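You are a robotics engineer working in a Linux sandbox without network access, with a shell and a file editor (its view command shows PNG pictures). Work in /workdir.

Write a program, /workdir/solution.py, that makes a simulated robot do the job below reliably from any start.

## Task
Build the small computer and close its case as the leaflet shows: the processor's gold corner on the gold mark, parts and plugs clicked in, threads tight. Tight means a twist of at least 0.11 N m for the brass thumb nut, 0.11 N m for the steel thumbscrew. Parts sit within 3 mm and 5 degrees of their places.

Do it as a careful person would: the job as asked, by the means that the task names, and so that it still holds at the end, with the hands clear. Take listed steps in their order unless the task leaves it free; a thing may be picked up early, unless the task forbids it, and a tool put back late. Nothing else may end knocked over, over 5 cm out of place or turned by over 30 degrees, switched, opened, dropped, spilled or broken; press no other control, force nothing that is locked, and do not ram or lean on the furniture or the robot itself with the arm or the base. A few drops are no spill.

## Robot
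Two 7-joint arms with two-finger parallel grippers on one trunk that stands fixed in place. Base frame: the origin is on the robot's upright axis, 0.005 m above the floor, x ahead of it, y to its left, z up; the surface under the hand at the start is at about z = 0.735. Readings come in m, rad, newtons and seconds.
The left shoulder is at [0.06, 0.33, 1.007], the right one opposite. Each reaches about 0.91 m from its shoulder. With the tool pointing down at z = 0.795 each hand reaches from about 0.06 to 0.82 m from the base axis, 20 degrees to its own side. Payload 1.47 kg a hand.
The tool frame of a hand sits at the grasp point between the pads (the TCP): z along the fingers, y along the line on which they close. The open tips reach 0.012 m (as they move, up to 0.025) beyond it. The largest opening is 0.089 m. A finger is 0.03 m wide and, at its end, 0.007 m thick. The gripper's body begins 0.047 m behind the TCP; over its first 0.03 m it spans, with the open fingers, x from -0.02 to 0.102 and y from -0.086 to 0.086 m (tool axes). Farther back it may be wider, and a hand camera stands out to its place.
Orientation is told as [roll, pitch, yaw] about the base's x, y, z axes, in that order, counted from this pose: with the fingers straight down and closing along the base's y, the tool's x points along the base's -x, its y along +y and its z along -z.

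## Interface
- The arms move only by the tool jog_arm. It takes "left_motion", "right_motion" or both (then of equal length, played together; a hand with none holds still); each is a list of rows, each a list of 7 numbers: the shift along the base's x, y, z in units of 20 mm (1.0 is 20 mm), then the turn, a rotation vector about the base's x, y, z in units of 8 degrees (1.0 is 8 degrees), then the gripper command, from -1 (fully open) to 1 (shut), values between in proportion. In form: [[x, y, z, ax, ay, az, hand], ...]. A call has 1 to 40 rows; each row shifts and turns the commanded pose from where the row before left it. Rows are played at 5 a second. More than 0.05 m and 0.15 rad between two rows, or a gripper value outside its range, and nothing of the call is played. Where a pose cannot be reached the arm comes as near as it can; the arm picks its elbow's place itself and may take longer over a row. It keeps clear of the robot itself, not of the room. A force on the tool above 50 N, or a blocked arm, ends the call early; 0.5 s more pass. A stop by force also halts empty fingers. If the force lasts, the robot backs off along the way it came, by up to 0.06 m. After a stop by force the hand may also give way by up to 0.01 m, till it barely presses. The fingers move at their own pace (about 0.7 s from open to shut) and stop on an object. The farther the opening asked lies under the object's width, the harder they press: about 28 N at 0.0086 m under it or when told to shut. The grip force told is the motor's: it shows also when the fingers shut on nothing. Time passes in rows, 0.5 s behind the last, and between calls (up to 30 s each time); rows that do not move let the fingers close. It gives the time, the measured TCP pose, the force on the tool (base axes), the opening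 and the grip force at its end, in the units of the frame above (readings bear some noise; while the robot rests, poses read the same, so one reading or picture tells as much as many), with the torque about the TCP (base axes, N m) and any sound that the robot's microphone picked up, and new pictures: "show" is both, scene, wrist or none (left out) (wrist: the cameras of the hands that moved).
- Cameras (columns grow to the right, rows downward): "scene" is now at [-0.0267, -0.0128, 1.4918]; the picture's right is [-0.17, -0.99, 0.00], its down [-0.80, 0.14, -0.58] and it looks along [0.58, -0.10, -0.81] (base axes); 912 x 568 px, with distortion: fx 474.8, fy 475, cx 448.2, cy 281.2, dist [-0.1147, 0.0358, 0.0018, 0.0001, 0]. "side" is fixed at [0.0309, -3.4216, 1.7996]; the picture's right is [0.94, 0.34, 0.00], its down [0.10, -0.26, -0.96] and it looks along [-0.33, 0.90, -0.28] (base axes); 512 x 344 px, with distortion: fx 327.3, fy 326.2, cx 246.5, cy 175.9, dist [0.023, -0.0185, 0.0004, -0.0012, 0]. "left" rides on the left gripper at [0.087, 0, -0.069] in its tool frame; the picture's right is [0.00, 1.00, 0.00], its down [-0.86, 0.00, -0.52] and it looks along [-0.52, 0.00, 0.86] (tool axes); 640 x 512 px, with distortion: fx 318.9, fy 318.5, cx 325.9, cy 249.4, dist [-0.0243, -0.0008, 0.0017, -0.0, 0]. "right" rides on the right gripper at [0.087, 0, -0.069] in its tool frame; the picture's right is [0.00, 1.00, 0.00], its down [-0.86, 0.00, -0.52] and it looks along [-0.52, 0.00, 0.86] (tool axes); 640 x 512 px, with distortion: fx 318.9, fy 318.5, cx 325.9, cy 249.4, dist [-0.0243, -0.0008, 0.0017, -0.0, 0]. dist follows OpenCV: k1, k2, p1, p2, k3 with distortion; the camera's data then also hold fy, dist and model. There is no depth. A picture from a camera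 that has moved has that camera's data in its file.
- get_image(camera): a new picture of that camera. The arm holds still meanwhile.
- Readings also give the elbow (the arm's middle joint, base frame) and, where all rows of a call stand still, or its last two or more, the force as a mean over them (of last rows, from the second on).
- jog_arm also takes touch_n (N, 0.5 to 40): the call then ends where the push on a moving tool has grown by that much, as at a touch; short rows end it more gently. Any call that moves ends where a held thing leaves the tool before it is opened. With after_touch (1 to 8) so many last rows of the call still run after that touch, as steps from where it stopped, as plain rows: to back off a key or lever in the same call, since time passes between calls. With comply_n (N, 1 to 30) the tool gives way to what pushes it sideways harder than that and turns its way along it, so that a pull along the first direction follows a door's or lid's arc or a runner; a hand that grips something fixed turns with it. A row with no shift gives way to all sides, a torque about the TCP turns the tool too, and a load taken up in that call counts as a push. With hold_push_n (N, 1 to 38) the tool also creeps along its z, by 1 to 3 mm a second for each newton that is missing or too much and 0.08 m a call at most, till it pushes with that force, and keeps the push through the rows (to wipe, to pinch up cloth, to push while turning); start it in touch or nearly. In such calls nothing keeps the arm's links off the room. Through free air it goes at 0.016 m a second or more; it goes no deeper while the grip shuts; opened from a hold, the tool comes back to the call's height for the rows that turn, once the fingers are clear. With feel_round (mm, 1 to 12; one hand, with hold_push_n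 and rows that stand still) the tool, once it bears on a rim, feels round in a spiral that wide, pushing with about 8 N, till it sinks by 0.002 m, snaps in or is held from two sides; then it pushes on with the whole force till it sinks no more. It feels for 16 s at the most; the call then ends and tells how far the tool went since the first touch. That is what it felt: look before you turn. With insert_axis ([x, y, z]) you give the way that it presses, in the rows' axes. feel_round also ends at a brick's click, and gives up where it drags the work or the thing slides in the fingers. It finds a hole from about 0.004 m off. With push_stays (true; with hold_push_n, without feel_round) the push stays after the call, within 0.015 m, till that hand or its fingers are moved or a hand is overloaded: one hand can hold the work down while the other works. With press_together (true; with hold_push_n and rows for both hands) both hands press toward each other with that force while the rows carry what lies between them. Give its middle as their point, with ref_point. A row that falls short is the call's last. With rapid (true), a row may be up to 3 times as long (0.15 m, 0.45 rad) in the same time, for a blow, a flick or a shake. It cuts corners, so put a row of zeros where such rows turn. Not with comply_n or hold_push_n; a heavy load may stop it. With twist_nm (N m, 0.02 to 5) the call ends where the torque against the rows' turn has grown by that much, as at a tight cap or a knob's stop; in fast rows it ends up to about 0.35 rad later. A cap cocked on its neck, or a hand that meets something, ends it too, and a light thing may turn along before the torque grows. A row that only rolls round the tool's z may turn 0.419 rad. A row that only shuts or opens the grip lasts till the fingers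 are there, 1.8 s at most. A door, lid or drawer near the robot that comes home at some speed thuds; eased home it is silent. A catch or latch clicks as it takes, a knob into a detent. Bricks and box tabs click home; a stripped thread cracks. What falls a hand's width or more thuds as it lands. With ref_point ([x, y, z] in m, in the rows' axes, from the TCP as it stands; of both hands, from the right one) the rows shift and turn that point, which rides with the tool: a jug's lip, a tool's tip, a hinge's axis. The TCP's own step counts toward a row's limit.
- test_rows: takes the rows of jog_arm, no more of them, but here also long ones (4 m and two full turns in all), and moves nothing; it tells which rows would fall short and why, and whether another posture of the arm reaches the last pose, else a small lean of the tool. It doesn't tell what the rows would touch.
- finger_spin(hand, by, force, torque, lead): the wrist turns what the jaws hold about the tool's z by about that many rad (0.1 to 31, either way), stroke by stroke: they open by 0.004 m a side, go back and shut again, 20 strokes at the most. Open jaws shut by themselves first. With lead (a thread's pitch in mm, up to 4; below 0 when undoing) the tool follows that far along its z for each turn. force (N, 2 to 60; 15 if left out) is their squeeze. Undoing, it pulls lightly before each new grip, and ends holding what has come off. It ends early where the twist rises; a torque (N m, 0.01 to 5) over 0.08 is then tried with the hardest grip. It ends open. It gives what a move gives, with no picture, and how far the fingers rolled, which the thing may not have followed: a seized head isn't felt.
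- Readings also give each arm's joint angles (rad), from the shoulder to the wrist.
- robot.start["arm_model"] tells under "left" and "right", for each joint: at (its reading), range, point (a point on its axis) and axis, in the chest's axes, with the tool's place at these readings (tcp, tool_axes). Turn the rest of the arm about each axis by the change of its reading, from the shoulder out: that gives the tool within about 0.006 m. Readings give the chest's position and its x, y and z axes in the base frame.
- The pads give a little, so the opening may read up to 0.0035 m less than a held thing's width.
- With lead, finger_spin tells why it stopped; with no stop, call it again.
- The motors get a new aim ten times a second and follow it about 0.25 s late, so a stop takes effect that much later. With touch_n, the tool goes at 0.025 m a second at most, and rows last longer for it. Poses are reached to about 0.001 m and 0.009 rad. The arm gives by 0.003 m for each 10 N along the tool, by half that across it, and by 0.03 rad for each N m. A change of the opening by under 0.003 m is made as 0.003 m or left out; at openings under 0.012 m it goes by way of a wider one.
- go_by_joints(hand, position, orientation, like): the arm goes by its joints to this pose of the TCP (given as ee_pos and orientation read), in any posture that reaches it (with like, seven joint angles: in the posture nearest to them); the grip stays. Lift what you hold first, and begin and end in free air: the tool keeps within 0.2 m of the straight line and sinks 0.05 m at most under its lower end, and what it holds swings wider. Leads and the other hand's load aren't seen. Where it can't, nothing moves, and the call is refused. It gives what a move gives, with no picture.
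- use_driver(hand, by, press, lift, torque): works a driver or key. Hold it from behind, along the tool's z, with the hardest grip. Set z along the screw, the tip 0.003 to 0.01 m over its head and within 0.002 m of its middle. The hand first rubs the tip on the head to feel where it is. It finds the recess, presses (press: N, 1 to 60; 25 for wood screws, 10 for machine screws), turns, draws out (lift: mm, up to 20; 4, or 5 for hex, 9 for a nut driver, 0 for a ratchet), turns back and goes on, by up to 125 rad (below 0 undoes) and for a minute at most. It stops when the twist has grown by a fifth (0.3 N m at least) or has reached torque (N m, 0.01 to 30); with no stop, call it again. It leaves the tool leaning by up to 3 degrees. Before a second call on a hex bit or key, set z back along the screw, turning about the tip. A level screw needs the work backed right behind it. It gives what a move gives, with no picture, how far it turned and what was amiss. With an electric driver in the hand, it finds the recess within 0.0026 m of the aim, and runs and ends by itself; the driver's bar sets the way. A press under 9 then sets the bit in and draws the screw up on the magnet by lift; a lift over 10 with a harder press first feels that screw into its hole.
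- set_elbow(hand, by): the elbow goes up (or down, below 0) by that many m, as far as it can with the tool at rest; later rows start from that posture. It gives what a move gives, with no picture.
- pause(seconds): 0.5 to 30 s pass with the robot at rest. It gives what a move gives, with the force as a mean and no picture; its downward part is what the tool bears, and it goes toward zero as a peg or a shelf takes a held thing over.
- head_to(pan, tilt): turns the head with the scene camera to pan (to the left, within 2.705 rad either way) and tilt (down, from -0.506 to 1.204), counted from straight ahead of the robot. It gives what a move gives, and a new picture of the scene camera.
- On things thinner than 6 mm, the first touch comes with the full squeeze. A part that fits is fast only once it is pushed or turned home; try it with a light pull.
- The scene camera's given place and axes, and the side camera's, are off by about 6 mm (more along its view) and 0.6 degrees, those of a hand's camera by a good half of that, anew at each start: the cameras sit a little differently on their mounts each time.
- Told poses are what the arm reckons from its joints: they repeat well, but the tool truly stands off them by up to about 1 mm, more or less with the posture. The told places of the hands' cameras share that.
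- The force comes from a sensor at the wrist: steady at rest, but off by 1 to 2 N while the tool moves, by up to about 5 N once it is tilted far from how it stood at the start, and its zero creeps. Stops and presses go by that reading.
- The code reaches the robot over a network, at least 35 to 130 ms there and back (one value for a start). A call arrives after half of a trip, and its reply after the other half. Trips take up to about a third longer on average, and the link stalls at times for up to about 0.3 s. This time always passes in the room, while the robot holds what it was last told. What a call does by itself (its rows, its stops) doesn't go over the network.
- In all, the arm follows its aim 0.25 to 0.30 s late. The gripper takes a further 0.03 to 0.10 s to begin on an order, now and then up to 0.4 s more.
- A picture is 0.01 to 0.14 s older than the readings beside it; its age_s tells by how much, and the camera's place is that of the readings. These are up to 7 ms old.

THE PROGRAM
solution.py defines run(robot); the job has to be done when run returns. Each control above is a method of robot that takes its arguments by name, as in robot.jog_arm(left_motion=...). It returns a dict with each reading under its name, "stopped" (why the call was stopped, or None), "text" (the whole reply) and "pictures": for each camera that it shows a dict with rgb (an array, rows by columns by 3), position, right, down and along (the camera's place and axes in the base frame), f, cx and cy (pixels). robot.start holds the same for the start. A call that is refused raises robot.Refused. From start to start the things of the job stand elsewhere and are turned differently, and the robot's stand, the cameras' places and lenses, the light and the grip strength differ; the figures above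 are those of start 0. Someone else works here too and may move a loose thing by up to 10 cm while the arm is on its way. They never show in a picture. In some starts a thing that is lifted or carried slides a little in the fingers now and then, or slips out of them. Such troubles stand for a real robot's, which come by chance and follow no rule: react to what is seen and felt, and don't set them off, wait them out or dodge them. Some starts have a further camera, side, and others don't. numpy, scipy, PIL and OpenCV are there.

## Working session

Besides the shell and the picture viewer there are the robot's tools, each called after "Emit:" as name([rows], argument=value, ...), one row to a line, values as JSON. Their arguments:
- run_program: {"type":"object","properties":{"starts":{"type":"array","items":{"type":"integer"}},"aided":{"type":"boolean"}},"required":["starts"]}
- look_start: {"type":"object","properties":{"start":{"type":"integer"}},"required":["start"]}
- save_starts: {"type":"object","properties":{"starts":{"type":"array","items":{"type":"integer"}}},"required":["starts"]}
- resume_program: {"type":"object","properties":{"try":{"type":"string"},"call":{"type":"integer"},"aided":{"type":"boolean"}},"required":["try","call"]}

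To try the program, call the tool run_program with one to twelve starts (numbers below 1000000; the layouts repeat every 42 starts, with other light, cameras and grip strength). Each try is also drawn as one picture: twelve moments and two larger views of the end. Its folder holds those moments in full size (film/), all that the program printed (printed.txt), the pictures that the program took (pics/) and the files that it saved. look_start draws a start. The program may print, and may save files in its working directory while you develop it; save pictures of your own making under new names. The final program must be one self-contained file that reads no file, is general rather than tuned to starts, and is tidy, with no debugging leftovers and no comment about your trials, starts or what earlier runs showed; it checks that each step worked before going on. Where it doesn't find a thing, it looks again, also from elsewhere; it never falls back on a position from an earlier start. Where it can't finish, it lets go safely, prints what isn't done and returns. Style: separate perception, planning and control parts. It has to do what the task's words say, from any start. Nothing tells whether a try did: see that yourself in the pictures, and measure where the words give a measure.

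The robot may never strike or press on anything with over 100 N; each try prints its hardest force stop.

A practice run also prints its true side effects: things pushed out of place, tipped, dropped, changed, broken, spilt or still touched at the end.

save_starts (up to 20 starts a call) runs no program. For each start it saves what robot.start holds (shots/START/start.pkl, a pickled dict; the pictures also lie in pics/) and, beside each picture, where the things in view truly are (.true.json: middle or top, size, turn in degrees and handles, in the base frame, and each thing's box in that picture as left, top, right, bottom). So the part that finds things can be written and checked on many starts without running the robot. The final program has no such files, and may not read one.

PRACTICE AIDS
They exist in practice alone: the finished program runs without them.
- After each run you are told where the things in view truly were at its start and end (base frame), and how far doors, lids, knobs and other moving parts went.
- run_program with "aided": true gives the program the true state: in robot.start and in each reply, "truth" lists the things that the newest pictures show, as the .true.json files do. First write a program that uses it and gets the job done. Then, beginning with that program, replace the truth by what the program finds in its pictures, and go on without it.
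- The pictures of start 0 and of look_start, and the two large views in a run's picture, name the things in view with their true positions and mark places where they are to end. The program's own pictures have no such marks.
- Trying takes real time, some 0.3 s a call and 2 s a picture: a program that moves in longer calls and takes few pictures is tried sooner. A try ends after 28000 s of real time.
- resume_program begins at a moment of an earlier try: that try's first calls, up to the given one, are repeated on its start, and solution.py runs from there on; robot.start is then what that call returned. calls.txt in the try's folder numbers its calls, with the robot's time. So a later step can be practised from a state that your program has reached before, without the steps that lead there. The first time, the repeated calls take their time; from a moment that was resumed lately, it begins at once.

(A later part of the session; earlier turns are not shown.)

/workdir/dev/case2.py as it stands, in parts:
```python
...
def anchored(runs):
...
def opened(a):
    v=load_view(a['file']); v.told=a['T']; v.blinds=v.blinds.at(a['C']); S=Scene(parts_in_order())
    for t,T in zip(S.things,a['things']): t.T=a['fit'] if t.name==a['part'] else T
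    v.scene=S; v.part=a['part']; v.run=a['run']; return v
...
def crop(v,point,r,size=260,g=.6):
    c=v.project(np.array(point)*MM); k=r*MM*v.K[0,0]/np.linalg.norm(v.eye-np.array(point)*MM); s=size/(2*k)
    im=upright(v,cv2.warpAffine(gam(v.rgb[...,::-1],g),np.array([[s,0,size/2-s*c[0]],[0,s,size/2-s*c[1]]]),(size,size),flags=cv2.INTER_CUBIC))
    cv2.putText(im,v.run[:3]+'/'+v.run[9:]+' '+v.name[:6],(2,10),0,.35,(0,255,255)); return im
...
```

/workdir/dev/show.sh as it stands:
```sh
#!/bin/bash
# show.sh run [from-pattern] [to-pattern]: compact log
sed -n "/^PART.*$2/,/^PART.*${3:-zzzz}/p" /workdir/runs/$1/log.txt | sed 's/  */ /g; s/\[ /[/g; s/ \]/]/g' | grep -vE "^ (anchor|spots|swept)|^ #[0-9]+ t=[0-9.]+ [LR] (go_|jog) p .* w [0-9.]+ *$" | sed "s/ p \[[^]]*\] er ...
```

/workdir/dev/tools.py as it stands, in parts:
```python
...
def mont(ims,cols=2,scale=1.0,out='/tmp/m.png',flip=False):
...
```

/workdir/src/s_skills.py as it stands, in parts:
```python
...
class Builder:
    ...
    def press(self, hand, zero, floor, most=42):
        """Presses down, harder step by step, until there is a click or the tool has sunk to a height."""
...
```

Emit:
run_program(starts=[0,1,5,6,8])

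```text
start 0: the program ran to its end; ended at 667 s after 400 calls; force stops 0; side effects: none; picture: runs/015_start0/film.png
truly, at the start (base frame, m): black case hood middle [0.526, -0.434, 0.811], turned 178.0 degrees; square processor middle [0.415, 0.077, 0.753], turned -104.0 degrees; low fan cooler middle [0.462, 0.261, 0.755], turned -102.0 degrees; blue memory module middle [0.751, 0.386, 0.757], turned -113.0 degrees; blue memory module middle [0.737, 0.351, 0.757], turned -113.0 degrees; green network card middle [0.719, 0.306, 0.778], turned -113.0 degrees; red sound card middle [0.702, 0.263, 0.778], turned -113.0 degrees; solid-state disk middle [0.552, 0.373, 0.79], turned -108.0 degrees; solid-state disk middle [0.514, 0.386, 0.79], turned -108.0 degrees; solid-state disk middle [0.476, 0.398, 0.79], turned -108.0 degrees; clock cell middle [0.401, 0.022, 0.749], turned -104.0 degrees; brass thumb nut middle [0.733, 0.145, 0.742], turned -134.0 degrees; brass thumb nut middle [0.366, 0.149, 0.742], turned -28.0 degrees; orange heat sink middle [0.612, 0.466, 0.745], turned -45.0 degrees; white case fan middle [0.555, 0.182, 0.747], turned 76.0 degrees; black power plug middle [0.572, -0.214, 0.786], turned 76.0 degrees
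truly, at the end (base frame, m): black case hood middle [0.526, -0.434, 0.811], turned 178.0 degrees; square processor middle [0.415, 0.077, 0.753], turned -104.0 degrees; low fan cooler middle [0.462, 0.261, 0.755], turned -102.0 degrees; blue memory module middle [0.539, -0.077, 0.768], turned -105.0 degrees; blue memory module middle [0.545, -0.054, 0.768], turned -105.0 degrees; green network card middle [0.718, 0.301, 0.778], turned -113.0 degrees; red sound card middle [0.7, 0.259, 0.778], turned -113.0 degrees; solid-state disk middle [0.485, -0.167, 0.797], turned 75.0 degrees; clock cell middle [0.484, 0.041, 0.761], turned 75.0 degrees; brass thumb nut middle [0.366, 0.149, 0.742], turned -28.0 degrees; white case fan middle [0.651, -0.055, 0.815], turned -105.0 degrees; black power plug middle [0.535, -0.176, 0.792], turned 111.0 degrees; red data plug middle [0.477, -0.089, 0.767], turned 75.0 degrees; steel thumbscrew middle [0.433, 0.158, 0.744], turned 15.0 degrees; steel thumbscrew middle [0.35, 0.037, 0.744], turned -101.0 degrees; red data lead middle [0.494, -0.1, 0.793]
FAILED clock cell it is not fast in its seat
FAILED power plug the fingers missed it

start 1: the program ran to its end; ended at 684 s after 395 calls; force stops 0; side effects: none; picture: runs/015_start1/film.png
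truly, at the start (base frame, m): black case hood middle [0.362, -0.483, 0.817], turned -97.0 degrees; square processor middle [0.362, 0.039, 0.76], turned -100.0 degrees; low fan cooler middle [0.479, 0.223, 0.761], turned -108.0 degrees; blue memory module middle [0.672, 0.253, 0.763], turned -110.0 degrees; blue memory module middle [0.659, 0.218, 0.763], turned -110.0 degrees; green network card middle [0.644, 0.171, 0.784], turned -110.0 degrees; red sound card middle [0.628, 0.128, 0.784], turned -110.0 degrees; solid-state disk middle [0.479, 0.342, 0.796], turned -122.0 degrees; solid-state disk middle [0.445, 0.363, 0.796], turned -122.0 degrees; solid-state disk middle [0.411, 0.384, 0.796], turned -122.0 degrees; clock cell middle [0.353, -0.017, 0.755], turned -100.0 degrees; brass thumb nut middle [0.312, 0.008, 0.748], turned 4.0 degrees; brass thumb nut middle [0.372, -0.085, 0.748], turned 171.0 degrees; orange heat sink middle [0.45, 0.125, 0.751], turned -173.0 degrees; white case fan middle [0.372, 0.143, 0.754], turned -31.0 degrees; black power plug middle [0.549, -0.259, 0.793], turned 80.0 degrees
truly, at the end (base frame, m): black case hood middle [0.362, -0.483, 0.817], turned -97.0 degrees; low fan cooler middle [0.479, 0.223, 0.761], turned -108.0 degrees; blue memory module middle [0.509, -0.128, 0.774], turned -99.0 degrees; red sound card middle [0.627, 0.127, 0.784], turned -110.0 degrees; solid-state disk middle [0.477, 0.34, 0.796], turned -123.0 degrees; solid-state disk middle [0.444, 0.362, 0.796], turned -123.0 degrees; solid-state disk middle [0.464, -0.223, 0.803], turned 80.0 degrees; brass thumb nut middle [0.312, 0.008, 0.748], turned 4.0 degrees; brass thumb nut middle [0.372, -0.085, 0.748], turned 171.0 degrees; white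 case fan middle [0.619, -0.096, 0.821], turned -99.0 degrees; black power plug middle [0.514, -0.203, 0.816], turned 110.0 degrees; red data plug middle [0.448, -0.146, 0.773], turned 80.0 degrees; steel thumbscrew middle [0.284, -0.112, 0.75], turned 162.0 degrees; steel thumbscrew middle [0.262, -0.256, 0.75], turned 27.0 degrees; red data lead middle [0.466, -0.156, 0.798]; black power lead middle [0.552, -0.19, 0.811]
FAILED power plug it did not go into its seat

start 5: the program ran to its end; ended at 569 s after 366 calls; force stops 0; side effects: none; picture: runs/015_start5/film.png
truly, at the start (base frame, m): black case hood middle [0.728, -0.437, 0.812], turned -164.0 degrees; square processor middle [0.476, 0.129, 0.755], turned -97.0 degrees; low fan cooler middle [0.496, 0.256, 0.756], turned 128.0 degrees; blue memory module middle [0.706, 0.443, 0.758], turned -93.0 degrees; blue memory module middle [0.704, 0.405, 0.758], turned -93.0 degrees; green network card middle [0.702, 0.356, 0.779], turned -93.0 degrees; red sound card middle [0.7, 0.31, 0.779], turned -93.0 degrees; solid-state disk middle [0.558, 0.389, 0.791], turned -101.0 degrees; solid-state disk middle [0.519, 0.396, 0.791], turned -101.0 degrees; solid-state disk middle [0.479, 0.403, 0.791], turned -101.0 degrees; clock cell middle [0.469, 0.073, 0.75], turned -97.0 degrees; brass thumb nut middle [0.397, -0.069, 0.744], turned 3.0 degrees; brass thumb nut middle [0.416, -0.215, 0.744], turned -4.0 degrees; orange heat sink middle [0.691, 0.186, 0.746], turned 109.0 degrees; white case fan middle [0.625, 0.245, 0.766], turned -99.0 degrees; black power plug middle [0.658, -0.191, 0.788], turned 82.0 degrees
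truly, at the end (base frame, m): black case hood middle [0.728, -0.437, 0.812], turned -164.0 degrees; low fan cooler middle [0.496, 0.256, 0.756], turned 128.0 degrees; blue memory module middle [0.615, -0.061, 0.769], turned -98.0 degrees; blue memory module middle [0.618, -0.038, 0.77], turned -98.0 degrees; red sound card middle [0.7, 0.31, 0.779], turned -93.0 degrees; solid-state disk middle [0.572, -0.158, 0.799], turned -98.0 degrees; brass thumb nut middle [0.397, -0.069, 0.744], turned 3.0 degrees; brass thumb nut middle [0.416, -0.215, 0.744], turned -4.0 degrees; white case fan middle [0.724, -0.026, 0.817], turned -98.0 degrees; black power plug middle [0.636, -0.093, 0.769], turned 82.0 degrees; red data plug middle [0.555, -0.081, 0.769], turned 82.0 degrees; steel thumbscrew middle [0.495, -0.296, 0.745], turned 77.0 degrees; red data lead middle [0.573, -0.09, 0.792]; black power lead middle [0.654, -0.109, 0.795]; open computer chassis middle [0.621, -0.038, 0.797], turned -98.0 degrees; small parts holder middle [0.46, 0.008, 0.745], turned -97.0 degrees
FAILED clock cell it is not fast in its seat

start 6: the program ran to its end; ended at 585 s after 351 calls; force stops 0; side effects: none; picture: runs/015_start6/film.png
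truly, at the start (base frame, m): black case hood middle [0.479, -0.437, 0.815], turned 151.0 degrees; square processor middle [0.367, 0.122, 0.757], turned -98.0 degrees; low fan cooler middle [0.396, 0.243, 0.759], turned 35.0 degrees; blue memory module middle [0.679, 0.404, 0.761], turned -99.0 degrees; blue memory module middle [0.673, 0.366, 0.761], turned -99.0 degrees; green network card middle [0.667, 0.318, 0.782], turned -99.0 degrees; red sound card middle [0.66, 0.272, 0.782], turned -99.0 degrees; solid-state disk middle [0.529, 0.408, 0.794], turned -82.0 degrees; solid-state disk middle [0.489, 0.402, 0.794], turned -82.0 degrees; solid-state disk middle [0.45, 0.396, 0.794], turned -82.0 degrees; clock cell middle [0.359, 0.065, 0.752], turned -98.0 degrees; brass thumb nut middle [0.258, -0.316, 0.746], turned 155.0 degrees; brass thumb nut middle [0.318, 0.071, 0.747], turned -88.0 degrees; orange heat sink middle [0.619, 0.191, 0.749], turned -111.0 degrees; white case fan middle [0.725, 0.167, 0.751], turned -87.0 degrees; black power plug middle [0.539, -0.193, 0.79], turned 79.0 degrees
truly, at the end (base frame, m): black case hood middle [0.479, -0.437, 0.815], turned 151.0 degrees; square processor middle [0.364, 0.128, 0.757], turned -107.0 degrees; low fan cooler middle [0.395, 0.245, 0.759], turned 35.0 degrees; blue memory module middle [0.548, 0.146, 0.808], turned -158.0 degrees; blue memory module middle [0.57, 0.155, 0.808], turned -158.0 degrees; red sound card middle [0.676, 0.292, 0.782], turned -96.0 degrees; solid-state disk middle [0.489, 0.402, 0.794], turned -82.0 degrees; solid-state disk middle [0.379, -0.114, 0.742], turned -110.0 degrees; brass thumb nut middle [0.258, -0.316, 0.746], turned 155.0 degrees; brass thumb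 nut middle [0.315, 0.071, 0.747], turned -86.0 degrees; white case fan middle [0.636, 0.06, 0.821], turned -158.0 degrees; black power plug middle [0.461, 0.036, 0.802], turned 108.0 degrees; red data plug middle [0.461, 0.133, 0.843], turned 57.0 degrees; steel thumbscrew middle [0.312, -0.202, 0.747], turned 104.0 degrees; small parts holder middle [0.327, 0.013, 0.747], turned -108.0 degrees; black power lead middle [0.508, 0.061, 0.81]
FAILED data plug the left hand was stopped on its way
FAILED power plug the fingers missed it
FAILED rear disk it is not fast in its seat

start 8: the program ran to its end; ended at 516 s after 338 calls; force stops 0; side effects: mini case tipped; mini case on the floor; mini memory on the floor; mini memory on the floor; mini fan on the floor; mini main plug on the floor; picture: runs/015_start8/film.png
truly, at the start (base frame, m): black case hood middle [0.606, -0.389, 0.816], turned 175.0 degrees; square processor middle [0.489, 0.135, 0.759], turned -104.0 degrees; low fan cooler middle [0.611, 0.315, 0.76], turned -106.0 degrees; blue memory module middle [0.814, 0.431, 0.762], turned -100.0 degrees; blue memory module middle [0.807, 0.393, 0.762], turned -100.0 degrees; green network card middle [0.801, 0.345, 0.783], turned -100.0 degrees; red sound card middle [0.793, 0.299, 0.783], turned -100.0 degrees; solid-state disk middle [0.653, 0.469, 0.795], turned -80.0 degrees; solid-state disk middle [0.614, 0.462, 0.795], turned -80.0 degrees; solid-state disk middle [0.574, 0.455, 0.795], turned -80.0 degrees; clock cell middle [0.475, 0.08, 0.754], turned -104.0 degrees; brass thumb nut middle [0.514, 0.366, 0.747], turned -54.0 degrees; brass thumb nut middle [0.48, -0.034, 0.747], turned -8.0 degrees; orange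 heat sink middle [0.51, 0.281, 0.75], turned -34.0 degrees; white case fan middle [0.578, 0.241, 0.753], turned -8.0 degrees; black power plug middle [0.658, -0.164, 0.792], turned 76.0 degrees
truly, at the end (base frame, m): black case hood middle [0.606, -0.39, 0.816], turned 175.0 degrees; square processor middle [0.489, 0.135, 0.759], turned -104.0 degrees; low fan cooler middle [0.626, 0.456, 0.76], turned -132.0 degrees; blue memory module middle [0.39, 0.387, 0.047], turned -104.0 degrees; green network card middle [0.801, 0.344, 0.783], turned -99.0 degrees; red sound card middle [0.793, 0.298, 0.783], turned -99.0 degrees; solid-state disk middle [0.653, 0.554, 0.795], turned -83.0 degrees; solid-state disk middle [0.614, 0.55, 0.795], turned -83.0 degrees; solid-state disk middle [0.533, -0.211, 0.775], turned 156.0 degrees; clock cell middle [0.475, 0.079, 0.754], turned -103.0 degrees; brass thumb nut middle [0.646, 0.204, 0.747], turned 131.0 degrees; brass thumb nut middle [0.48, -0.034, 0.747], turned -8.0 degrees; orange heat sink middle [0.525, 0.187, 0.75], turned 167.0 degrees; white case fan middle [0.292, 0.462, 0.041], turned -103.0 degrees; steel thumbscrew middle [0.425, -0.171, 0.749], turned 158.0 degrees; steel thumbscrew middle [0.49, 0.197, 0.749], turned 114.0 degrees
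FAILED clock cell it was not found
FAILED power plug the fingers have no room to take it
FAILED rear disk it slipped out of the fingers
```

```bash
cd /workdir; W=170 dev/show.sh 015_start8 'data plug' 'rear disk' | head -60
```

```text
PART data plug cpu 11
 pick right 6 cost 6.81 width 15.7 open 19.9 [607.2 -165.9 810.6 -180. -0. 75.9]
 follow data plug near 0.83 far 0.83 c 0.58 n 140 moved [-1.41 0.48 0.17 -0.01 0. 0.2]
 #170 R jog {'touch_n': 6} F [-0.1 -0.2 1.] w 20.4 
 follow data plug near 0.72 far 0.75 c 0.61 n 198 moved [-0.32 0.25 -0.32 -0.73 0.33 -1.19]
 hand over 1 cost 4.17 + 0.00 [556.1 -120.6 824.7 -178.4 -34.7 74.5] [560.9 -72.8 830. 125. 0. -14.1]
 #174 R jog {'touch_n': 7} F [-0.4 -1.2 -1.] w 16.1 
 follow data plug near 0.51 far 0.47 c 0.72 n 114 moved [0.66 0.56 1.18 0.61 0.14 1.46]
 #180 L jog {'touch_n': 6} F [0.7 -0.8 0.] w 26.0 
 seat cost 0.64 open 16.8 [562.2 -42.3 797.6 -180. -0.1 -14.1]
 #185 L jog {'touch_n': 7} F [0.2 -0.1 0.7] w 8.4 
 follow data plug near 0.52 far 0.50 c 0.52 n 206 moved [-0.8 -0.18 0.3 0.06 -3.13 -0.27]
 over seat [-0.04 -0.61 16.93 -0.01 3.2 0.13]
 follow data plug near 0.50 far 0.50 c 0.54 n 206 moved [0.24 -0.08 0.11 -0.02 -0.59 -0.12]
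 over seat [0.01 0.58 17.39 0.03 0.56 0.22]
 #197 L jog {'touch_n': 3} F [-0.1 0.7 0.8] w 8.4 TOUCH 
 down? [-0.58 0.38 6.87 0.26 0.04 0.24]
 pressed 7 [-0.4 0.6 5.1] sank 0.3 over floor 3.3 False
 pressed 12 [0.8 -1.3 9.7] sank 1.5 over floor 1.8 False
 pressed 12 [-0.2 0.7 11.5] sank 0.8 over floor 1.0 False
 #201 L jog F [3. -1.8 12.2] w 8.4 {'heard': 'snap'}
 pressed 17 [3.1 -2. 11.8] sank 2.9 over floor -1.9 True
 FELT data plug [-0.5 0.1 1.4 0.1 0.1 -0.1]
search case (0.09 s0.14 c0.32 n2940 [606. 4.])
 follow data plug near 0.19 far 0.36 c 0.13 n 131 moved [3.46 7.16 -7.25 3.5 5.76 0.32]
 RESULT data plug [-0.3 8.4 -7.1 2. 6.4 0.4]
PART power plug cpu 16
 pick right 6 cost 7.75 width 29.3 open 42.0 [689.8 -172.2 810.6 180. -0. 165.9]
 #214 L go_ F [0.2 0.8 0.6] w 16.3 {'heard': 'pop, thud, thud, thud, thud'}
 follow power plug near 0.00 far 0.00 c 0.07 n 223 moved [-0.04 -0.27 0. 0. -0. 0.05]
search power plug (0.22 s0.66 c0.68 n27 [358. -121.]) (0.09 s0.25 c0.63 n31 [821. -317.])
search power plug (0.34 s0.32 c0.77 n117 [800. -297.]) (0.25 s0.24 c0.73 n121 [582. 546.]) (0.19 s0.23 c0.59 n76 [649. -564.])
 settle power plug 0.33 0.32 [-0.5 0.08 0.01 0. 0. 0.2] [-1.4 0.74 -3.48 8.06 -1.53 -0.19]
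FAILED the fingers have no room to take it
search power plug (0.12 s0.18 c0.36 n89 [663. -642.]) (0.11 s0.18 c0.35 n93 [792. -674.])
search power plug (0.38 s0.35 c0.76 n116 [800. -297.]) (0.25 s0.24 c0.72 n118 [581. 547.]) (0.21 s0.23 c0.67 n75 [652. -564.])
 settle power plug 0.39 0.19 [-1.54 -0. 0. 0. 0. -0.06] [-3.08 -4.27 -0.65 -0.89 -0.24 -0.16]
FAILED the fingers have no room to take it
PART rear disk cpu 23
```

View /workdir/runs/015_start8/film.png

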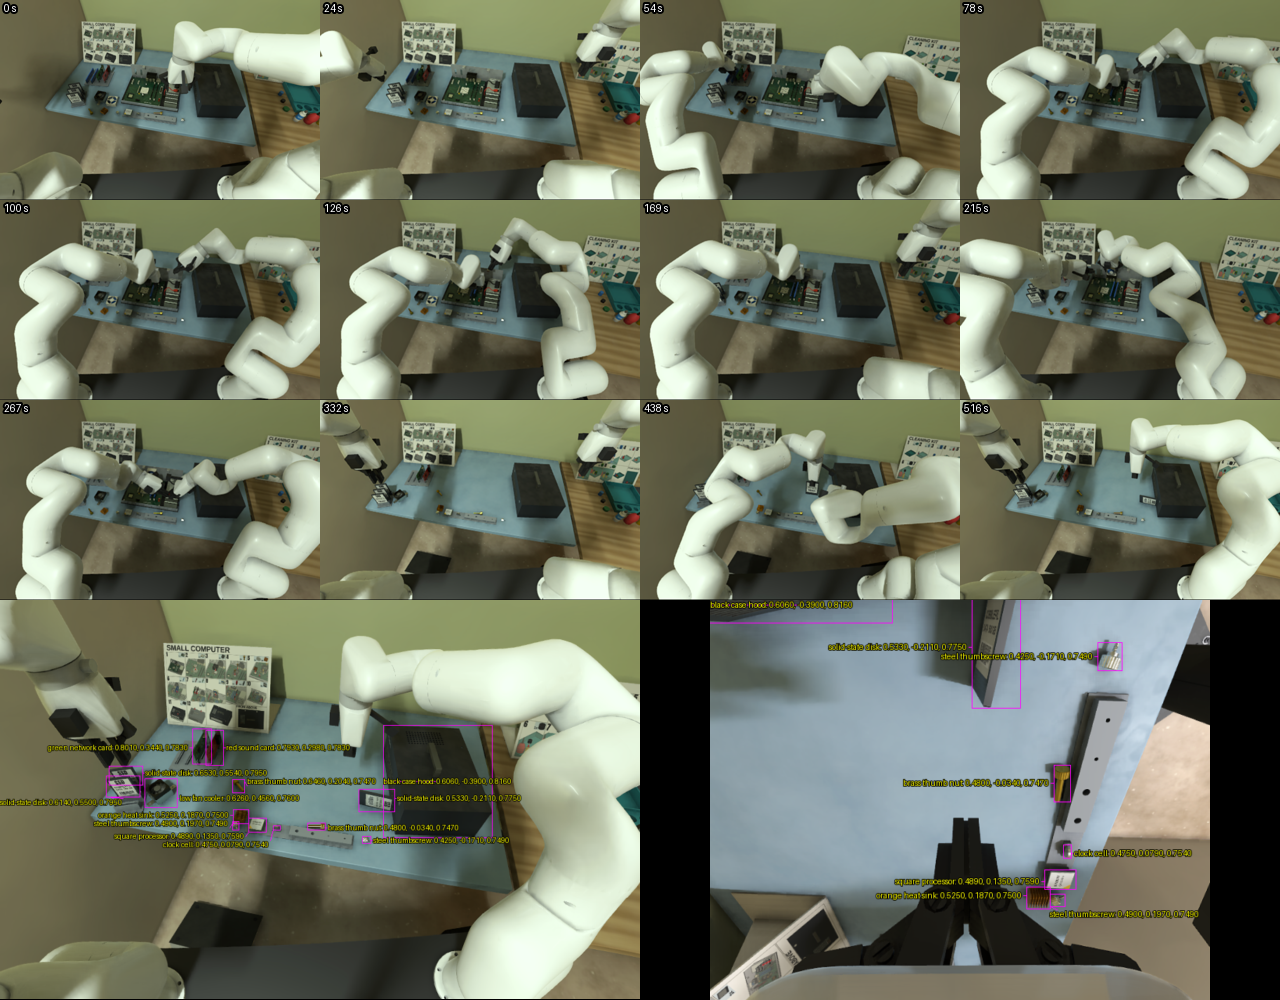

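```bash
cd /workdir && sed -n '/#201 /,/#215 /p' runs/015_start8/log.txt | cut -c1-170; ls runs/015_start8/v_*data* runs/015_start6/v_*data* runs/015_start5/v_*data* | tr '\n' ' '; cat dev/views.py
```

```text
      #201 t=294.7 L jog  p [561.1 -42.9 799.4] err [ 5.5 -4.3 11.7] F [ 3.  -1.8 12.2] w 8.4  {'heard': 'snap'}
    pressed 17 [ 3.1 -2.  11.8] sank 2.9 over floor -1.9 True
      #202 t=296.1 L jog  p [561.3 -42.9 799.4] err [ 0.2 -0.  -0. ] F [-1.7  3.   0.6] w 8.4  
      #203 t=297.3 L jog  p [561.3 -42.9 799.4] err [0. 0. 0.] F [-1.4  2.9  0.5] w 8.4  
  FELT data plug [-0.5  0.1  1.4  0.1  0.1 -0.1]
      #204 t=298.3 L jog  p [562.1 -43.3 800.2] err [ 0.8 -0.4  0.8] F [ 0.2 -0.1 -0.1] w 16.3  
      #205 t=300.1 L jog  p [559.6 -41.1 828.7] err [ -1.7   1.9 -10.7] F [  2.7  -1.6 -15.8] w 16.3  
    anchor 0.11 1554 [-0.46 -1.38  2.57 -0.02  0.06 -0.38] 0.19 1192 [ 1.65  1.5   0.87  0.25  0.52 -0.03]
  swept [([604, 5], 0.05)]
search case (0.09 s0.14 c0.32 n2940 [606.   4.])
    follow data plug near 0.19 far 0.36 c 0.13 n 131 moved [ 3.46  7.16 -7.25  3.5   5.76  0.32]
  RESULT data plug [-0.3  8.4 -7.1  2.   6.4  0.4]
      #208 t=304.3 R go_  p [348.6 -67.  918.1] err [0.1 0.1 0. ] F [ 1.9 -0.7 -2.2] w 0.0  
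      #209 t=306.4 R go_  p [ 410.  -181.2 1085.3] err [-0.1 -0.7 -0.4] F [ 1.6 -0.5 -2.3] w 0.0  
      #210 t=308.7 R go_  p [ 541.7 -125.7 1222.4] err [ 0.6 -0.1 -0. ] F [ 0.2 -1.  -1.4] w 0.0  
      #211 t=311.7 R go_  p [ 400.2 -429.9 1129.4] err [ 0.2  0.1 -0.6] F [ 0.2  0.1 -0.4] w 0.0  
PART power plug cpu 16
  pick right 6 cost 7.75 width 29.3 open 42.0 [ 689.8 -172.2  810.6  180.    -0.   165.9]
      #212 t=313.1 R jog  p [ 400.3 -429.3 1130. ] err [0.3 0.7 0. ] F [ 0.3  0.1 -0.2] w 42.4  
      #213 t=313.9 L jog  p [560.3 -41.7 859.9] err [-0.9  1.2 -9.5] F [  1.3   0.1 -18. ] w 16.3  
      #214 t=316.1 L go_  p [ 399.7  340.3 1130.7] err [-0.3  0.3  0.7] F [0.2 0.8 0.6] w 16.3  {'heard': 'pop, thud, thud, thud, thud'}
      #215 t=320.3 R go_  p [ 690.2 -172.7  915.4] err [ 0.3 -0.4 -0.2] F [ 0.2  0.  -0.4] w 42.4  
runs/015_start5/v_235_right_data-plug.pkl runs/015_start5/v_240_right_data-plug.pkl runs/015_start5/v_247_left_data-plug.pkl runs/015_start5/v_259_left_data-plug.pkl runs/015_start5/v_260_right_data-plug.pkl runs/015_start5/v_273_left_data-plug.pkl runs/015_start5/v_274_right_data-plug.pkl runs/015_start6/v_193_right_data-plug.pkl runs/015_start6/v_198_right_data-plug.pkl runs/015_start6/v_203_left_data-plug.pkl runs/015_start6/v_212_left_data-plug.pkl runs/015_start8/v_168_right_data-plug.pkl runs/015_start8/v_173_right_data-plug.pkl runs/015_start8/v_178_left_data-plug.pkl runs/015_start8/v_191_left_data-plug.pkl runs/015_start8/v_192_right_data-plug.pkl runs/015_start8/v_194_left_data-plug.pkl runs/015_start8/v_195_right_data-plug.pkl runs/015_start8/v_206_left_data-plug.pkl runs/015_start8/v_207_right_data-plug.pkl # views.py run n1 n2 ... [cols=] [w=]: saved views, upright
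exec(open('/workdir/dev/lab.py').read())
o=dict(cols=3,w=420); o.update({a.split('=')[0]:int(a.split('=')[1]) for a in sys.argv if '=' in a}); ims=[]
for a in sys.argv[1:]:
    if 'start' in a: run=a
    elif '=' not in a:
        for f in sorted(glob.glob(f'runs/{run}/v_{int(a):03d}_*' if a.isdigit() else f'runs/{run}/v_*{a}*')):
            v=load_view(f); im=upright(v,cv2.resize(gam(v.rgb[:,:,::-1]),None,fx=o['w']/640,fy=o['w']/640,interpolation=cv2.INTER_AREA)); cv2.putText(im,v.name[:9],(3,14),0,.5,(0,255,255)); ims.append(im)
mont(ims,o['cols'],1)
```

```bash
cd /workdir && W=150 dev/show.sh 015_start6 'data plug' 'power plug' | head -40
```

```text
PART data plug cpu 13
 pick right 6 cost 7.17 width 15.7 open 19.9 [487.5 -196.9 810.7 180. -0. 78.8]
 follow data plug near 0.78 far 0.77 c 0.67 n 140 moved [-1.17 0.27 0.14 -0.01 0. 0.04]
 #195 R jog {'touch_n': 6} F [0.2 -0.5 0.2] w 19.6 
 follow data plug near 0.77 far 0.78 c 0.71 n 198 moved [-0.47 0.36 -0. -0.24 -1.25 -0.6]
 hand over 1 cost 4.39 + 0.00 [434. -154.5 824.4 -179.3 -36.4 78.] [436.8 -106.1 830.1 125. -0. -11.2]
 #199 R jog {'touch_n': 7} F [0.7 -0.5 -0.7] w 16.1 
 follow data plug near 0.57 far 0.44 c 0.46 n 106 moved [0.8 -0.58 1.45 -0.37 -0.08 0.25]
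 #205 L jog {'touch_n': 6} F [0.5 -0.1 0.3] w 26.0 
 seat cost 0.65 open 16.8 [436.9 -75.7 798.3 -180. -0.2 -11.2]
 #210 L jog {'touch_n': 7} F [0.6 -1.9 0.2] w 8.5 TOUCH 
FAILED the left hand was stopped on its way
 seat cost 0.65 open 16.8 [436.9 -75.7 798.3 -180. -0.2 -11.2]
 #211 L jog {'touch_n': 7} F [1.2 -1.8 0.1] w 8.5 TOUCH 
FAILED the left hand was stopped on its way
PART power plug cpu 14
```

```bash
cd /workdir && python3 dev/views.py 015_start8 178 195 207 015_start6 203 212 015_start5 247 260 274 cols=4 w=400
```

```text
(no output)
```

View /tmp/m.png

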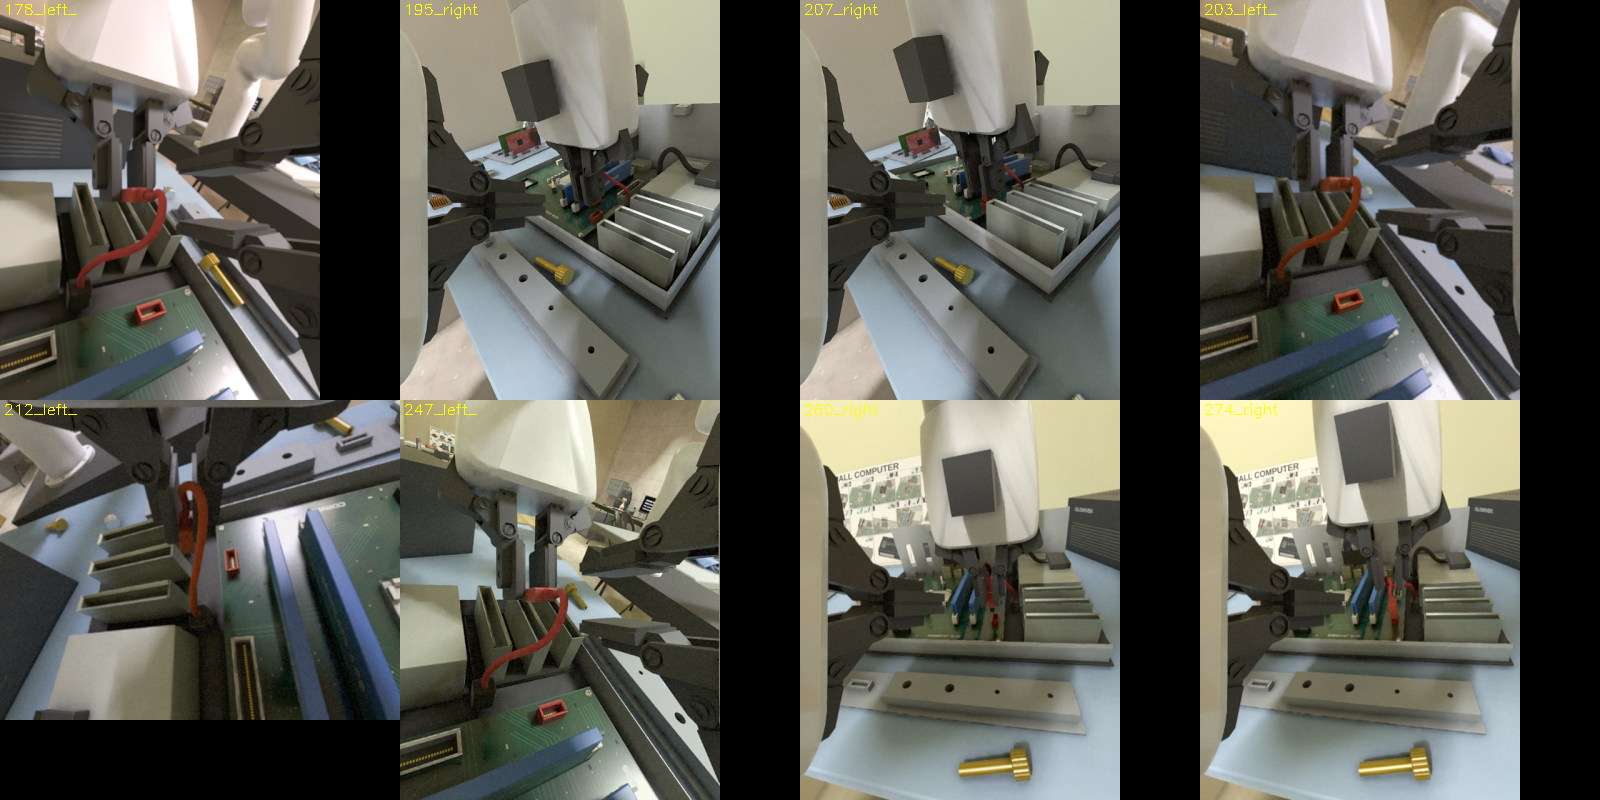

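```bash
cd /workdir && grep -h "#21[01] " runs/015_start6/log.txt | cut -c1-150; for s in 0 1 5 6; do echo "== $s"; grep -E "^PART|pressed.*True|FELT|FAILED|top at|heard" runs/015_start$s/log.txt | sed 's/  */ /g; s/\[ /[/g; s/ cpu.*//; s/#.*heard.://; s/ over floor.*//; s/FELT [a-z ]*/F/' | tr -d '\n' | sed 's/PART/\n/g' | cut -c1-330; echo; done
```

```text
      #210 t=335.5 L jog {'touch_n': 7} p [435.5 -96.2 828.8] err [ -1.4 -20.5  12.5] F [ 0.6 -1.9  0.2] w 8.5 stopped in row 6 (left hand): TOUCH 
      #211 t=337.3 L jog {'touch_n': 7} p [436.5 -86.5 824.7] err [ -0.4 -10.8   8.4] F [ 1.2 -1.8  0.1] w 8.5 stopped in row 4 (left hand): TOUCH 
== 0

 clock cell F[-0.5 5.8 -10.4 0.2 0. 0.1] top at [-0.29 0.78 0.44 0.11 -0.01 0.09]FAILED it is not fast in its seat F[-0.4 -0.3 -2.9 0.1 0.3 -0.1] top at [0.06 0.31 0.34 0.22 -0.01 -0.03]FAILED it is not fast in its seat
 left memory module  'snap'} pressed 27 [1.8 -1.7 22.1] sank 3.5 F[-0. 0.5 -0.5 0.9 0. -0. ]
 right memory module  'snap'} pressed 27 [2.2 -1.2 22.1] sank 3.5 F[-0.5 0.5 -0.9 0.3 0.7 0.2]
 case fan  'snap'} pressed 27 [0. 0.5 25.9] sank 0.6 F[1.1 0. 0.3 0.1 -0.7 -0.2]
 data plugFAILED the left hand was stopped on its way  'snap'} pressed 17 [2.8 -2.5 10.9] sank 3.3 F[-0.2 0.1 1.6 0.2 -0.3 -0.2]
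 power plug  'snap'} pressed 27 [1.4 -2.3 23.1] sank 3.3 F[0.8 -0.1 -0.2 -0.3 0.7 -0.4]  'pop'} top at [0.08 -0.06 3.4 -0.11 -0.01 -0.14]FAILED it is not fast in its seatFAILED the fingers missed it
 rear disk  'snap'} pressed 22 [0.7 -1.3 20.3] sank 1.2 F[-0.4 -0.8 5.3 0.1 0.3 -0. ]

== 1

 clock cell  'snap'} pressed 12 [2.1 -2. 5.8] sank 3.5 F[-0.6 -0.3 -0.2 -0.3 0.5 -0.2]
 left memory moduleFAILED it did not go into its seat  'snap'} pressed 27 [1.2 -2.6 21.2] sank 3.3 F[0.1 0.5 -0.6 -0.4 0. -0.1]
 right memory module  'snap'} pressed 27 [1.5 -1.7 21.7] sank 3.8 F[0.6 0.8 -1. 0.3 0.1 -0.4]
 case fan  'snap'} pressed 22 [1.4 -1.1 20.5] sank 0.6 F[0.8 -0.1 0.4 -0. -0.3 0. ]
 data plug  'snap'} pressed 22 [1.5 -1.8 16.4] sank 3.3 F[0. 0. 0.7 -0.1 0.1 0. ]
 power plugFAILED it did not go into its seatFAILED it did not go into its seat
 rear disk  'snap'} pressed 22 [1.7 -2.1 19.6] sank 1.0 F[-0.2 -0.4 5.8 0.1 -0. -0. ]

== 5

 clock cell F[0.3 3.9 -7.4 -0.2 -0.1 0.3] top at [0.28 -0.52 0.58 0.27 -0.11 0.06]FAILED it is not fast in its seat F[-0.4 0.1 -5.2 0.3 0. 0. ] top at [0.13 -0.54 1.08 -0.13 0.12 0.02]FAILED it is not fast in its seat
 left memory module  'snap'} pressed 27 [2.1 -1.4 21.7] sank 3.7 F[0.9 0.4 -1.1 -1.1 -0.9 -0.4]
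 right memory module  'snap'} pressed 27 [1.5 -1.5 22.3] sank 3.8 F[0.2 0.2 -0.9 0.1 -0.1 0. ]
 case fan  'snap'} pressed 17 [1. -0.4 16. ] sank 1.0 F[0. 0.2 -0.2 0.4 1.2 -0.1]
 data plugFAILED the left hand was stopped on its way  'snap'} pressed 17 [2.6 -2.1 11.1] sank 4.3 F[-0.2 0.6 1. 0.2 -0.2 -0.4]
 power plug  'snap'} pressed 22 [2.4 -1.9 17.7] sank 3.2 F[0.1 0.6 1. -0.1 -0.3 -0.2]
 rear disk  'snap'} pressed 22 [1.6 -2.2 20.4] sank 0.8 F[0.7 0.2 6.2 -0.2 -0.3 0.2]

== 6

 clock cell  'snap'} pressed 17 [3.1 3. 10.5] sank 3.3 F[0. -1.4 -1.5 0.5 0.1 0. ]
 left memory module  'snap'} pressed 27 [2.4 -2.7 19.9] sank 3.6 F[0.8 0.7 -0.6 -0.3 -0.5 -0. ]
 right memory module  'snap'} pressed 27 [2.2 -2.6 20.6] sank 3.6 F[0.7 1.1 -0.7 -0.1 -0.3 -0.2]
 case fan  'snap'} pressed 17 [0.9 0.3 15.7] sank 1.0 F[0.4 -0.7 -0.3 -0.5 0.3 0.1]
 data plugFAILED the left hand was stopped on its wayFAILED the left hand was stopped on its way
 power plug  'thud'}FAILED it could not be told where it liesFAILED the fingers missed it
 rear disk F[-2.4 2.1 -10.1 0.3 -0. 0.1] top at [0.17 -0.17 3.47 0.28 -0.12 0.08]FAILED it is not fast in its seat F[-2.1 2. -11. 0.3 -0.1 -0. ] top at [0.21 0.01 3.59 0.11 -0.11 0.06]FAILED it is not fast in its seat
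```

```bash
cd /workdir && for s in 0 1; do W=130 dev/show.sh 015_start$s 'power plug' 'rear disk' | head -$((14+s*12)); done;  W=130 dev/show.sh 015_start5 'power plug' 'rear disk' | head -30
```

```text
PART power plug cpu 18
 pick right 6 cost 7.49 width 29.3 open 42.0 [601.5 -221. 806.4 -180. -0. 166.2]
 follow power plug near 0.60 far 0.60 c 0.89 n 226 moved [0.37 0.2 -0.19 -0.01 0. 0.33]
 #295 R jog {'touch_n': 6} F [-0.5 -0.8 0.1] w 42.4 
 follow power plug near 0.64 far 0.63 c 0.89 n 320 moved [0.44 0.08 -0.48 0.39 2.8 -0.84]
 hand over 0 cost 4.99 + 0.00 [567.9 -182.8 826.8 144.6 1.8 163.9] [542. -143.2 823.5 -125. -0. 166.2]
 #299 R jog {'touch_n': 7} F [1.8 -2.4 -4.7] w 30.0 
 follow power plug near 0.74 far 0.75 c 0.58 n 148 moved [1.14 0.62 -0.77 -0.01 -2.85 -0.79]
 #307 L jog {'touch_n': 6} F [0. 0.8 0.8] w 28.3 
 seat cost 1.40 open 16.8 [556.6 -111.7 790.2 -180. -0.2 166.2]
 #314 L jog {'touch_n': 7} F [-1.3 -3.2 0.3] w 10.8 
 follow power plug near 0.49 far 0.51 c 0.53 n 246 moved [-1.2 0.52 0.52 1.22 2.37 0.23]
 over seat [0.49 -0.35 18.12 -1.11 2.32 -0.45]
 #320 L jog {'touch_n': 3} F [-1.3 -2.5 0.4] w 10.8 TOUCH 
PART power plug cpu 17
 pick right 6 cost 7.63 width 29.3 open 42.0 [579.2 -263.8 813.5 180. -0. 170.6]
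 follow power plug near 0.59 far 0.60 c 0.91 n 241 moved [-1.81 0.36 0.09 0. 0.01 -0.16]
 #265 R jog {'touch_n': 6} F [-0.2 0.4 0.8] w 42.0 
 follow power plug near 0.72 far 0.74 c 0.90 n 395 moved [-0.49 -0.65 0.48 1.58 2.87 0.55]
 hand over 0 cost 5.14 + 0.00 [541.8 -228.4 834.9 143.4 2.7 169.3] [513.9 -190.9 830.6 -125. -0. 170.6]
 #269 R jog {'touch_n': 7} F [3.5 -2.6 -2.4] w 30.0 
 follow power plug near 0.82 far 0.80 c 0.57 n 140 moved [2.21 1.27 0.89 0.79 -3.14 -0.83]
 #277 L jog {'touch_n': 6} F [1.3 -1. 0.4] w 28.5 
 seat cost 1.40 open 16.8 [525.9 -158.3 796.6 180. 0.1 170.6]
 #285 L jog {'touch_n': 7} F [-0.3 -3.9 0.2] w 10.8 
 follow power plug near 0.60 far 0.61 c 0.51 n 281 moved [-0.61 0.16 1.47 -0.89 1.3 -0.58]
 over seat [-0.87 0.11 16.99 0.73 1.21 0.4]
 #291 L jog {'touch_n': 3} F [-0.7 -3.4 0.6] w 10.8 TOUCH 
 down? [0.34 -0.85 9.19 0.26 -0.11 -0.29]
 wiggled 0.6 [0.13 0.46 7.59 -0.48 -0.1 0.1]
 #294 L jog {'touch_n': 3} F [0.3 -3.4 0.8] w 10.8 TOUCH 
 down? [0.23 0.46 7.79 -0.48 -0.1 -0.07]
 pressed 7 [1.2 -1.4 4.7] sank 1.1 over floor 3.4 False
 pressed 12 [0.8 -0.5 10.4] sank 1.2 over floor 2.2 False
 pressed 17 [0.1 -1.2 16.2] sank 0.5 over floor 1.7 False
 pressed 22 [1.1 -0.7 19.4] sank 1.0 over floor 0.7 False
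 wiggled 0.6 [-0.05 0.66 4.49 -0.02 -0.11 0.22]
 down? [-0.03 0.6 4.49 0.04 -0.11 0.22]
 pressed 7 [-0.1 0.1 5.7] sank -0.0 over floor 1.2 False
 pressed 12 [0. -0.2 12.4] sank -0.0 over floor 1.2 False
PART power plug cpu 17
 pick right 6 cost 7.92 width 29.3 open 42.0 [688.7 -195.1 808.5 180. -0. 172.2]
 follow power plug near 0.57 far 0.57 c 0.81 n 223 moved [-0.77 0.52 -0.01 -0.01 0. -0.36]
 #285 R jog {'touch_n': 6} F [-0.7 -0.1 -0.1] w 42.1 
 follow power plug near 0.65 far 0.67 c 0.85 n 352 moved [0.03 0.15 0.1 1.41 2.46 -0.99]
 hand over 5 cost 5.44 + 0.00 [651. -161.1 829. 143.5 1.3 170.] [615.2 -123.2 825.7 123. -12.3 10.4]
 #289 R jog {'touch_n': 7} F [1. -2.8 -5.4] w 29.9 
 follow power plug near 0.64 far 0.67 c 0.64 n 100 moved [1.66 0.57 1.07 -0.15 -1.93 -1.67]
 #295 L jog {'touch_n': 6} F [-0.2 -0.6 -0.2] w 28.3 
 seat cost 1.39 open 16.8 [626.5 -90.3 791.8 -180. -21.8 -7.8]
 #300 L jog {'touch_n': 7} F [-0.6 -3.7 -0.2] w 11.2 
 follow power plug near 0.52 far 0.54 c 0.38 n 215 moved [-0.58 -0.2 0.02 0.54 -0.33 -0.11]
 over seat [-0.27 -0.46 18.8 0.27 0.45 0.33]
 #306 L jog {'touch_n': 3} F [-1.2 -2.8 -0.1] w 10.9 TOUCH 
 down? [0.7 -0.85 9.31 0.32 -0.18 -0.17]
 wiggled 0.6 [0.08 0.24 7.5 -0.37 -0.18 0.01]
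 #309 L jog {'touch_n': 3} F [1.2 -3.4 0.1] w 10.9 TOUCH 
 down? [0.08 0.36 7.46 -0.26 0.11 0.11]
 pressed 7 [2. -1. 5.2] sank 0.5 over floor 3.7 False
 pressed 12 [1.5 -0.5 10.2] sank 0.6 over floor 3.1 False
 pressed 17 [1.1 -1.3 14.9] sank 1.3 over floor 1.8 False
 pressed 17 [1.3 -0.6 16.7] sank 0.2 over floor 1.6 False
 pressed 22 [1. -0.3 20.6] sank 0.6 over floor 1.0 False
 wiggled 0.6 [0.23 0.6 4.42 -0.15 -0.3 0.04]
 down? [0.16 0.54 4.4 -0.1 -0.18 0.06]
 pressed 7 [3.7 -1.4 4.8] sank 0.0 over floor 1.1 False
 pressed 12 [0.1 -0.1 12.2] sank -0.0 over floor 1.1 False
 pressed 17 [0.2 -1. 15.8] sank 0.1 over floor 1.0 False
 pressed 22 [-0.2 0.3 22.1] sank 0.3 over floor 0.7 False
 wiggled 1.2 [0.23 0.56 4.32 -0.15 -0.3 -0.19]
```

```bash
cd /workdir
for s in 0 5 1 6 8; do W=120 dev/show.sh 015_start$s 'cell' 'memory' | grep -v "^ #\|seat cost\|PART" | head -$((s==8?7:s==1?9:15)); done
```

```text
 pick right 0 cost 0.05 width 3.2 open 21.1 [401.5 21.9 774.3 180. -0. -103.6]
 follow tray near 0.68 far 0.67 c 0.77 n 193 moved [-0.37 -0.52 0. -0. 0. -0.03]
 follow clock cell near 0.91 far 0.90 c 0.79 n 32 moved [0.1 -0.07 0. 0. 0. 0.1]
 follow clock cell near 0.42 far 0.54 c 0.14 n 86 moved [-3.46 -0.24 5.52 -0.23 -2.61 -0.46]
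 over seat [0.2 -4.12 9.75 -2.68 -0.41 0.47]
 follow clock cell near 0.42 far 0.51 c 0.18 n 98 moved [-2.41 0.14 5.39 -0.64 -1.12 0.42]
 over seat [0.25 -3.3 9.99 -1.32 -0.56 -0.48]
 follow clock cell near 0.55 far 0.56 c 0.18 n 95 moved [-1.13 -0.06 -1.67 0.23 -2.57 -0.06]
 over seat [0.27 -2.27 17.2 -2.66 0.13 0.14]
 down? [0.2 -0.79 -2.78 -0.08 -0.16 0.16]
 pressed 7 [0. 1.1 6.9] sank 0.0 over floor 5.0 False
 pressed 12 [0. 0. 11.2] sank 0.2 over floor 4.8 False
 pressed 17 [-0.4 0. 17.2] sank 0.1 over floor 4.7 False
 pressed 22 [1.4 0.5 21.4] sank 0.6 over floor 4.1 False
 pressed 27 [2.2 3. 22.4] sank 1.3 over floor 2.8 False
 pick right 1 cost 0.04 width 3.2 open 21.1 [468.3 72.6 776.5 -180. -0. 82.9]
 follow tray near 0.75 far 0.76 c 0.77 n 364 moved [0.33 1. 0. 0. 0. -0.04]
 follow clock cell near 0.81 far 0.81 c 0.74 n 18 moved [0.12 -0.05 -0. 0. 0. -0.46]
 follow clock cell near 0.44 far 0.62 c 0.18 n 95 moved [-6.75 0.19 5.21 -0.29 -5.08 -0.2]
 over seat [-0.35 9.08 10.31 4.99 0.29 0.31]
 follow clock cell near 0.56 far 0.51 c 0.18 n 97 moved [-0.18 -0.07 2.07 0.02 1. -0.01]
 over seat [0.16 -0.94 13.21 -1.15 0.01 -0.27]
 down? [0.24 0.58 -1.68 0.05 0.06 -0.22]
 pressed 7 [0.1 0. 6.5] sank 0.1 over floor 4.9 False
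 pressed 12 [0.6 0.9 11.5] sank 0.1 over floor 4.8 False
 pressed 17 [-0.6 -0.1 17.3] sank 0.1 over floor 4.7 False
 pressed 22 [0.8 0.5 20.8] sank 0.5 over floor 4.2 False
 pressed 27 [2.8 3.1 22.] sank 2.8 over floor 1.4 False
 pressed 27 [3.4 4. 21.9] sank 2.0 over floor -0.6 False
 FELT clock cell [0.3 3.9 -7.4 -0.2 -0.1 0.3]
 pick left 1 cost 0.06 width 3.2 open 21.1 [351.6 -16.4 781.4 -180. -0. 80.4]
 follow tray near 0.84 far 0.84 c 0.84 n 329 moved [1.26 -1.65 0. 0. 0. -0.01]
 follow clock cell near 0.86 far 0.92 c 0.82 n 22 moved [0.14 0.08 0. 0. 0. -0.03]
 follow clock cell near 0.58 far 0.58 c 0.16 n 68 moved [0.09 0.32 -0.71 0.15 0.07 -0.02]
 over seat [-1.41 -0.2 15.82 -0.04 -0.34 0.16]
 down? [-0.29 -0.22 7.52 -0.04 -0.34 0.16]
 wiggled 0.6 [-0.68 -0.22 6.03 -0.04 0.29 -0.24]
 down? [-0.63 -0.2 5.83 0.13 0.41 -0.24]
 pressed 7 [0.3 -0.9 5.7] sank 0.8 over floor 1.2 False
 pick right 1 cost 0.05 width 3.2 open 21.1 [358.8 66.1 778.5 180. -0. 82.4]
 follow tray near 0.81 far 0.81 c 0.83 n 350 moved [-0.12 -0.39 0. -0. -0. -0.09]
 follow clock cell near 0.93 far 0.91 c 0.81 n 22 moved [0.05 0.02 0. 0. 0. 0.01]
 follow clock cell near 0.42 far 0.84 c 0.13 n 26 moved [0.95 -0.44 1.01 0.11 0.7 0.52]
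 over seat [0.97 -1.47 14.16 -0.77 -0.18 -0.37]
 down? [0.3 -1.3 5.15 -0.26 -0.18 0.15]
 pressed 7 [-0.2 -0.9 5.9] sank 1.1 over floor 0.2 False
 pressed 12 [2. 1.5 8.2] sank 1.4 over floor -1.2 False
 pressed 7 [0.9 -1.1 6.8] sank 0.0 over floor 5.0 False
 pressed 12 [1.1 1.1 10.5] sank 0.8 over floor 4.2 False
 pressed 17 [3.1 3. 10.5] sank 3.3 over floor 0.9 True
 FELT clock cell [0. -1.4 -1.5 0.5 0.1 0.]
 follow clock cell near 0.84 far 0.86 c 0.56 n 84 moved [-0.19 -0.69 -0.71 -0.02 -0.11 -0.13]
 RESULT clock cell [-0. -0.7 -0.7 0. -0.1 -0.1]
 pick right 1 cost 0.04 width 3.2 open 21.1 [476.3 80.8 778.5 -180. -0. 76.5]
 follow tray near 0.76 far 0.76 c 0.88 n 365 moved [-0.32 0.12 0. 0. -0. 0.17]
 follow clock cell near 0.93 far 0.91 c 0.79 n 25 moved [0.12 -0.04 0. 0. 0. -0.05]
FAILED it slipped out of the fingers
search clock cell
search clock cell (0.13 s0.24 c0.46 n58 [802. -304.]) (0.09 s0.10 c0.64 n84 [758. -214.])
FAILED it was not found
```

```bash
cd /workdir && python3 - <<'EOF'
exec(open('/workdir/dev/case2.py').read())
A=anchored(['015_*'])
ims=[]
for a in A:
    if 'cell' in a['part'] and len(ims)<24:
        v=opened(a); ims.append(crop(v,(-85.8,77,30),24,200))
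mont(ims,8,1)
EOF
```

```text
(no output)
```

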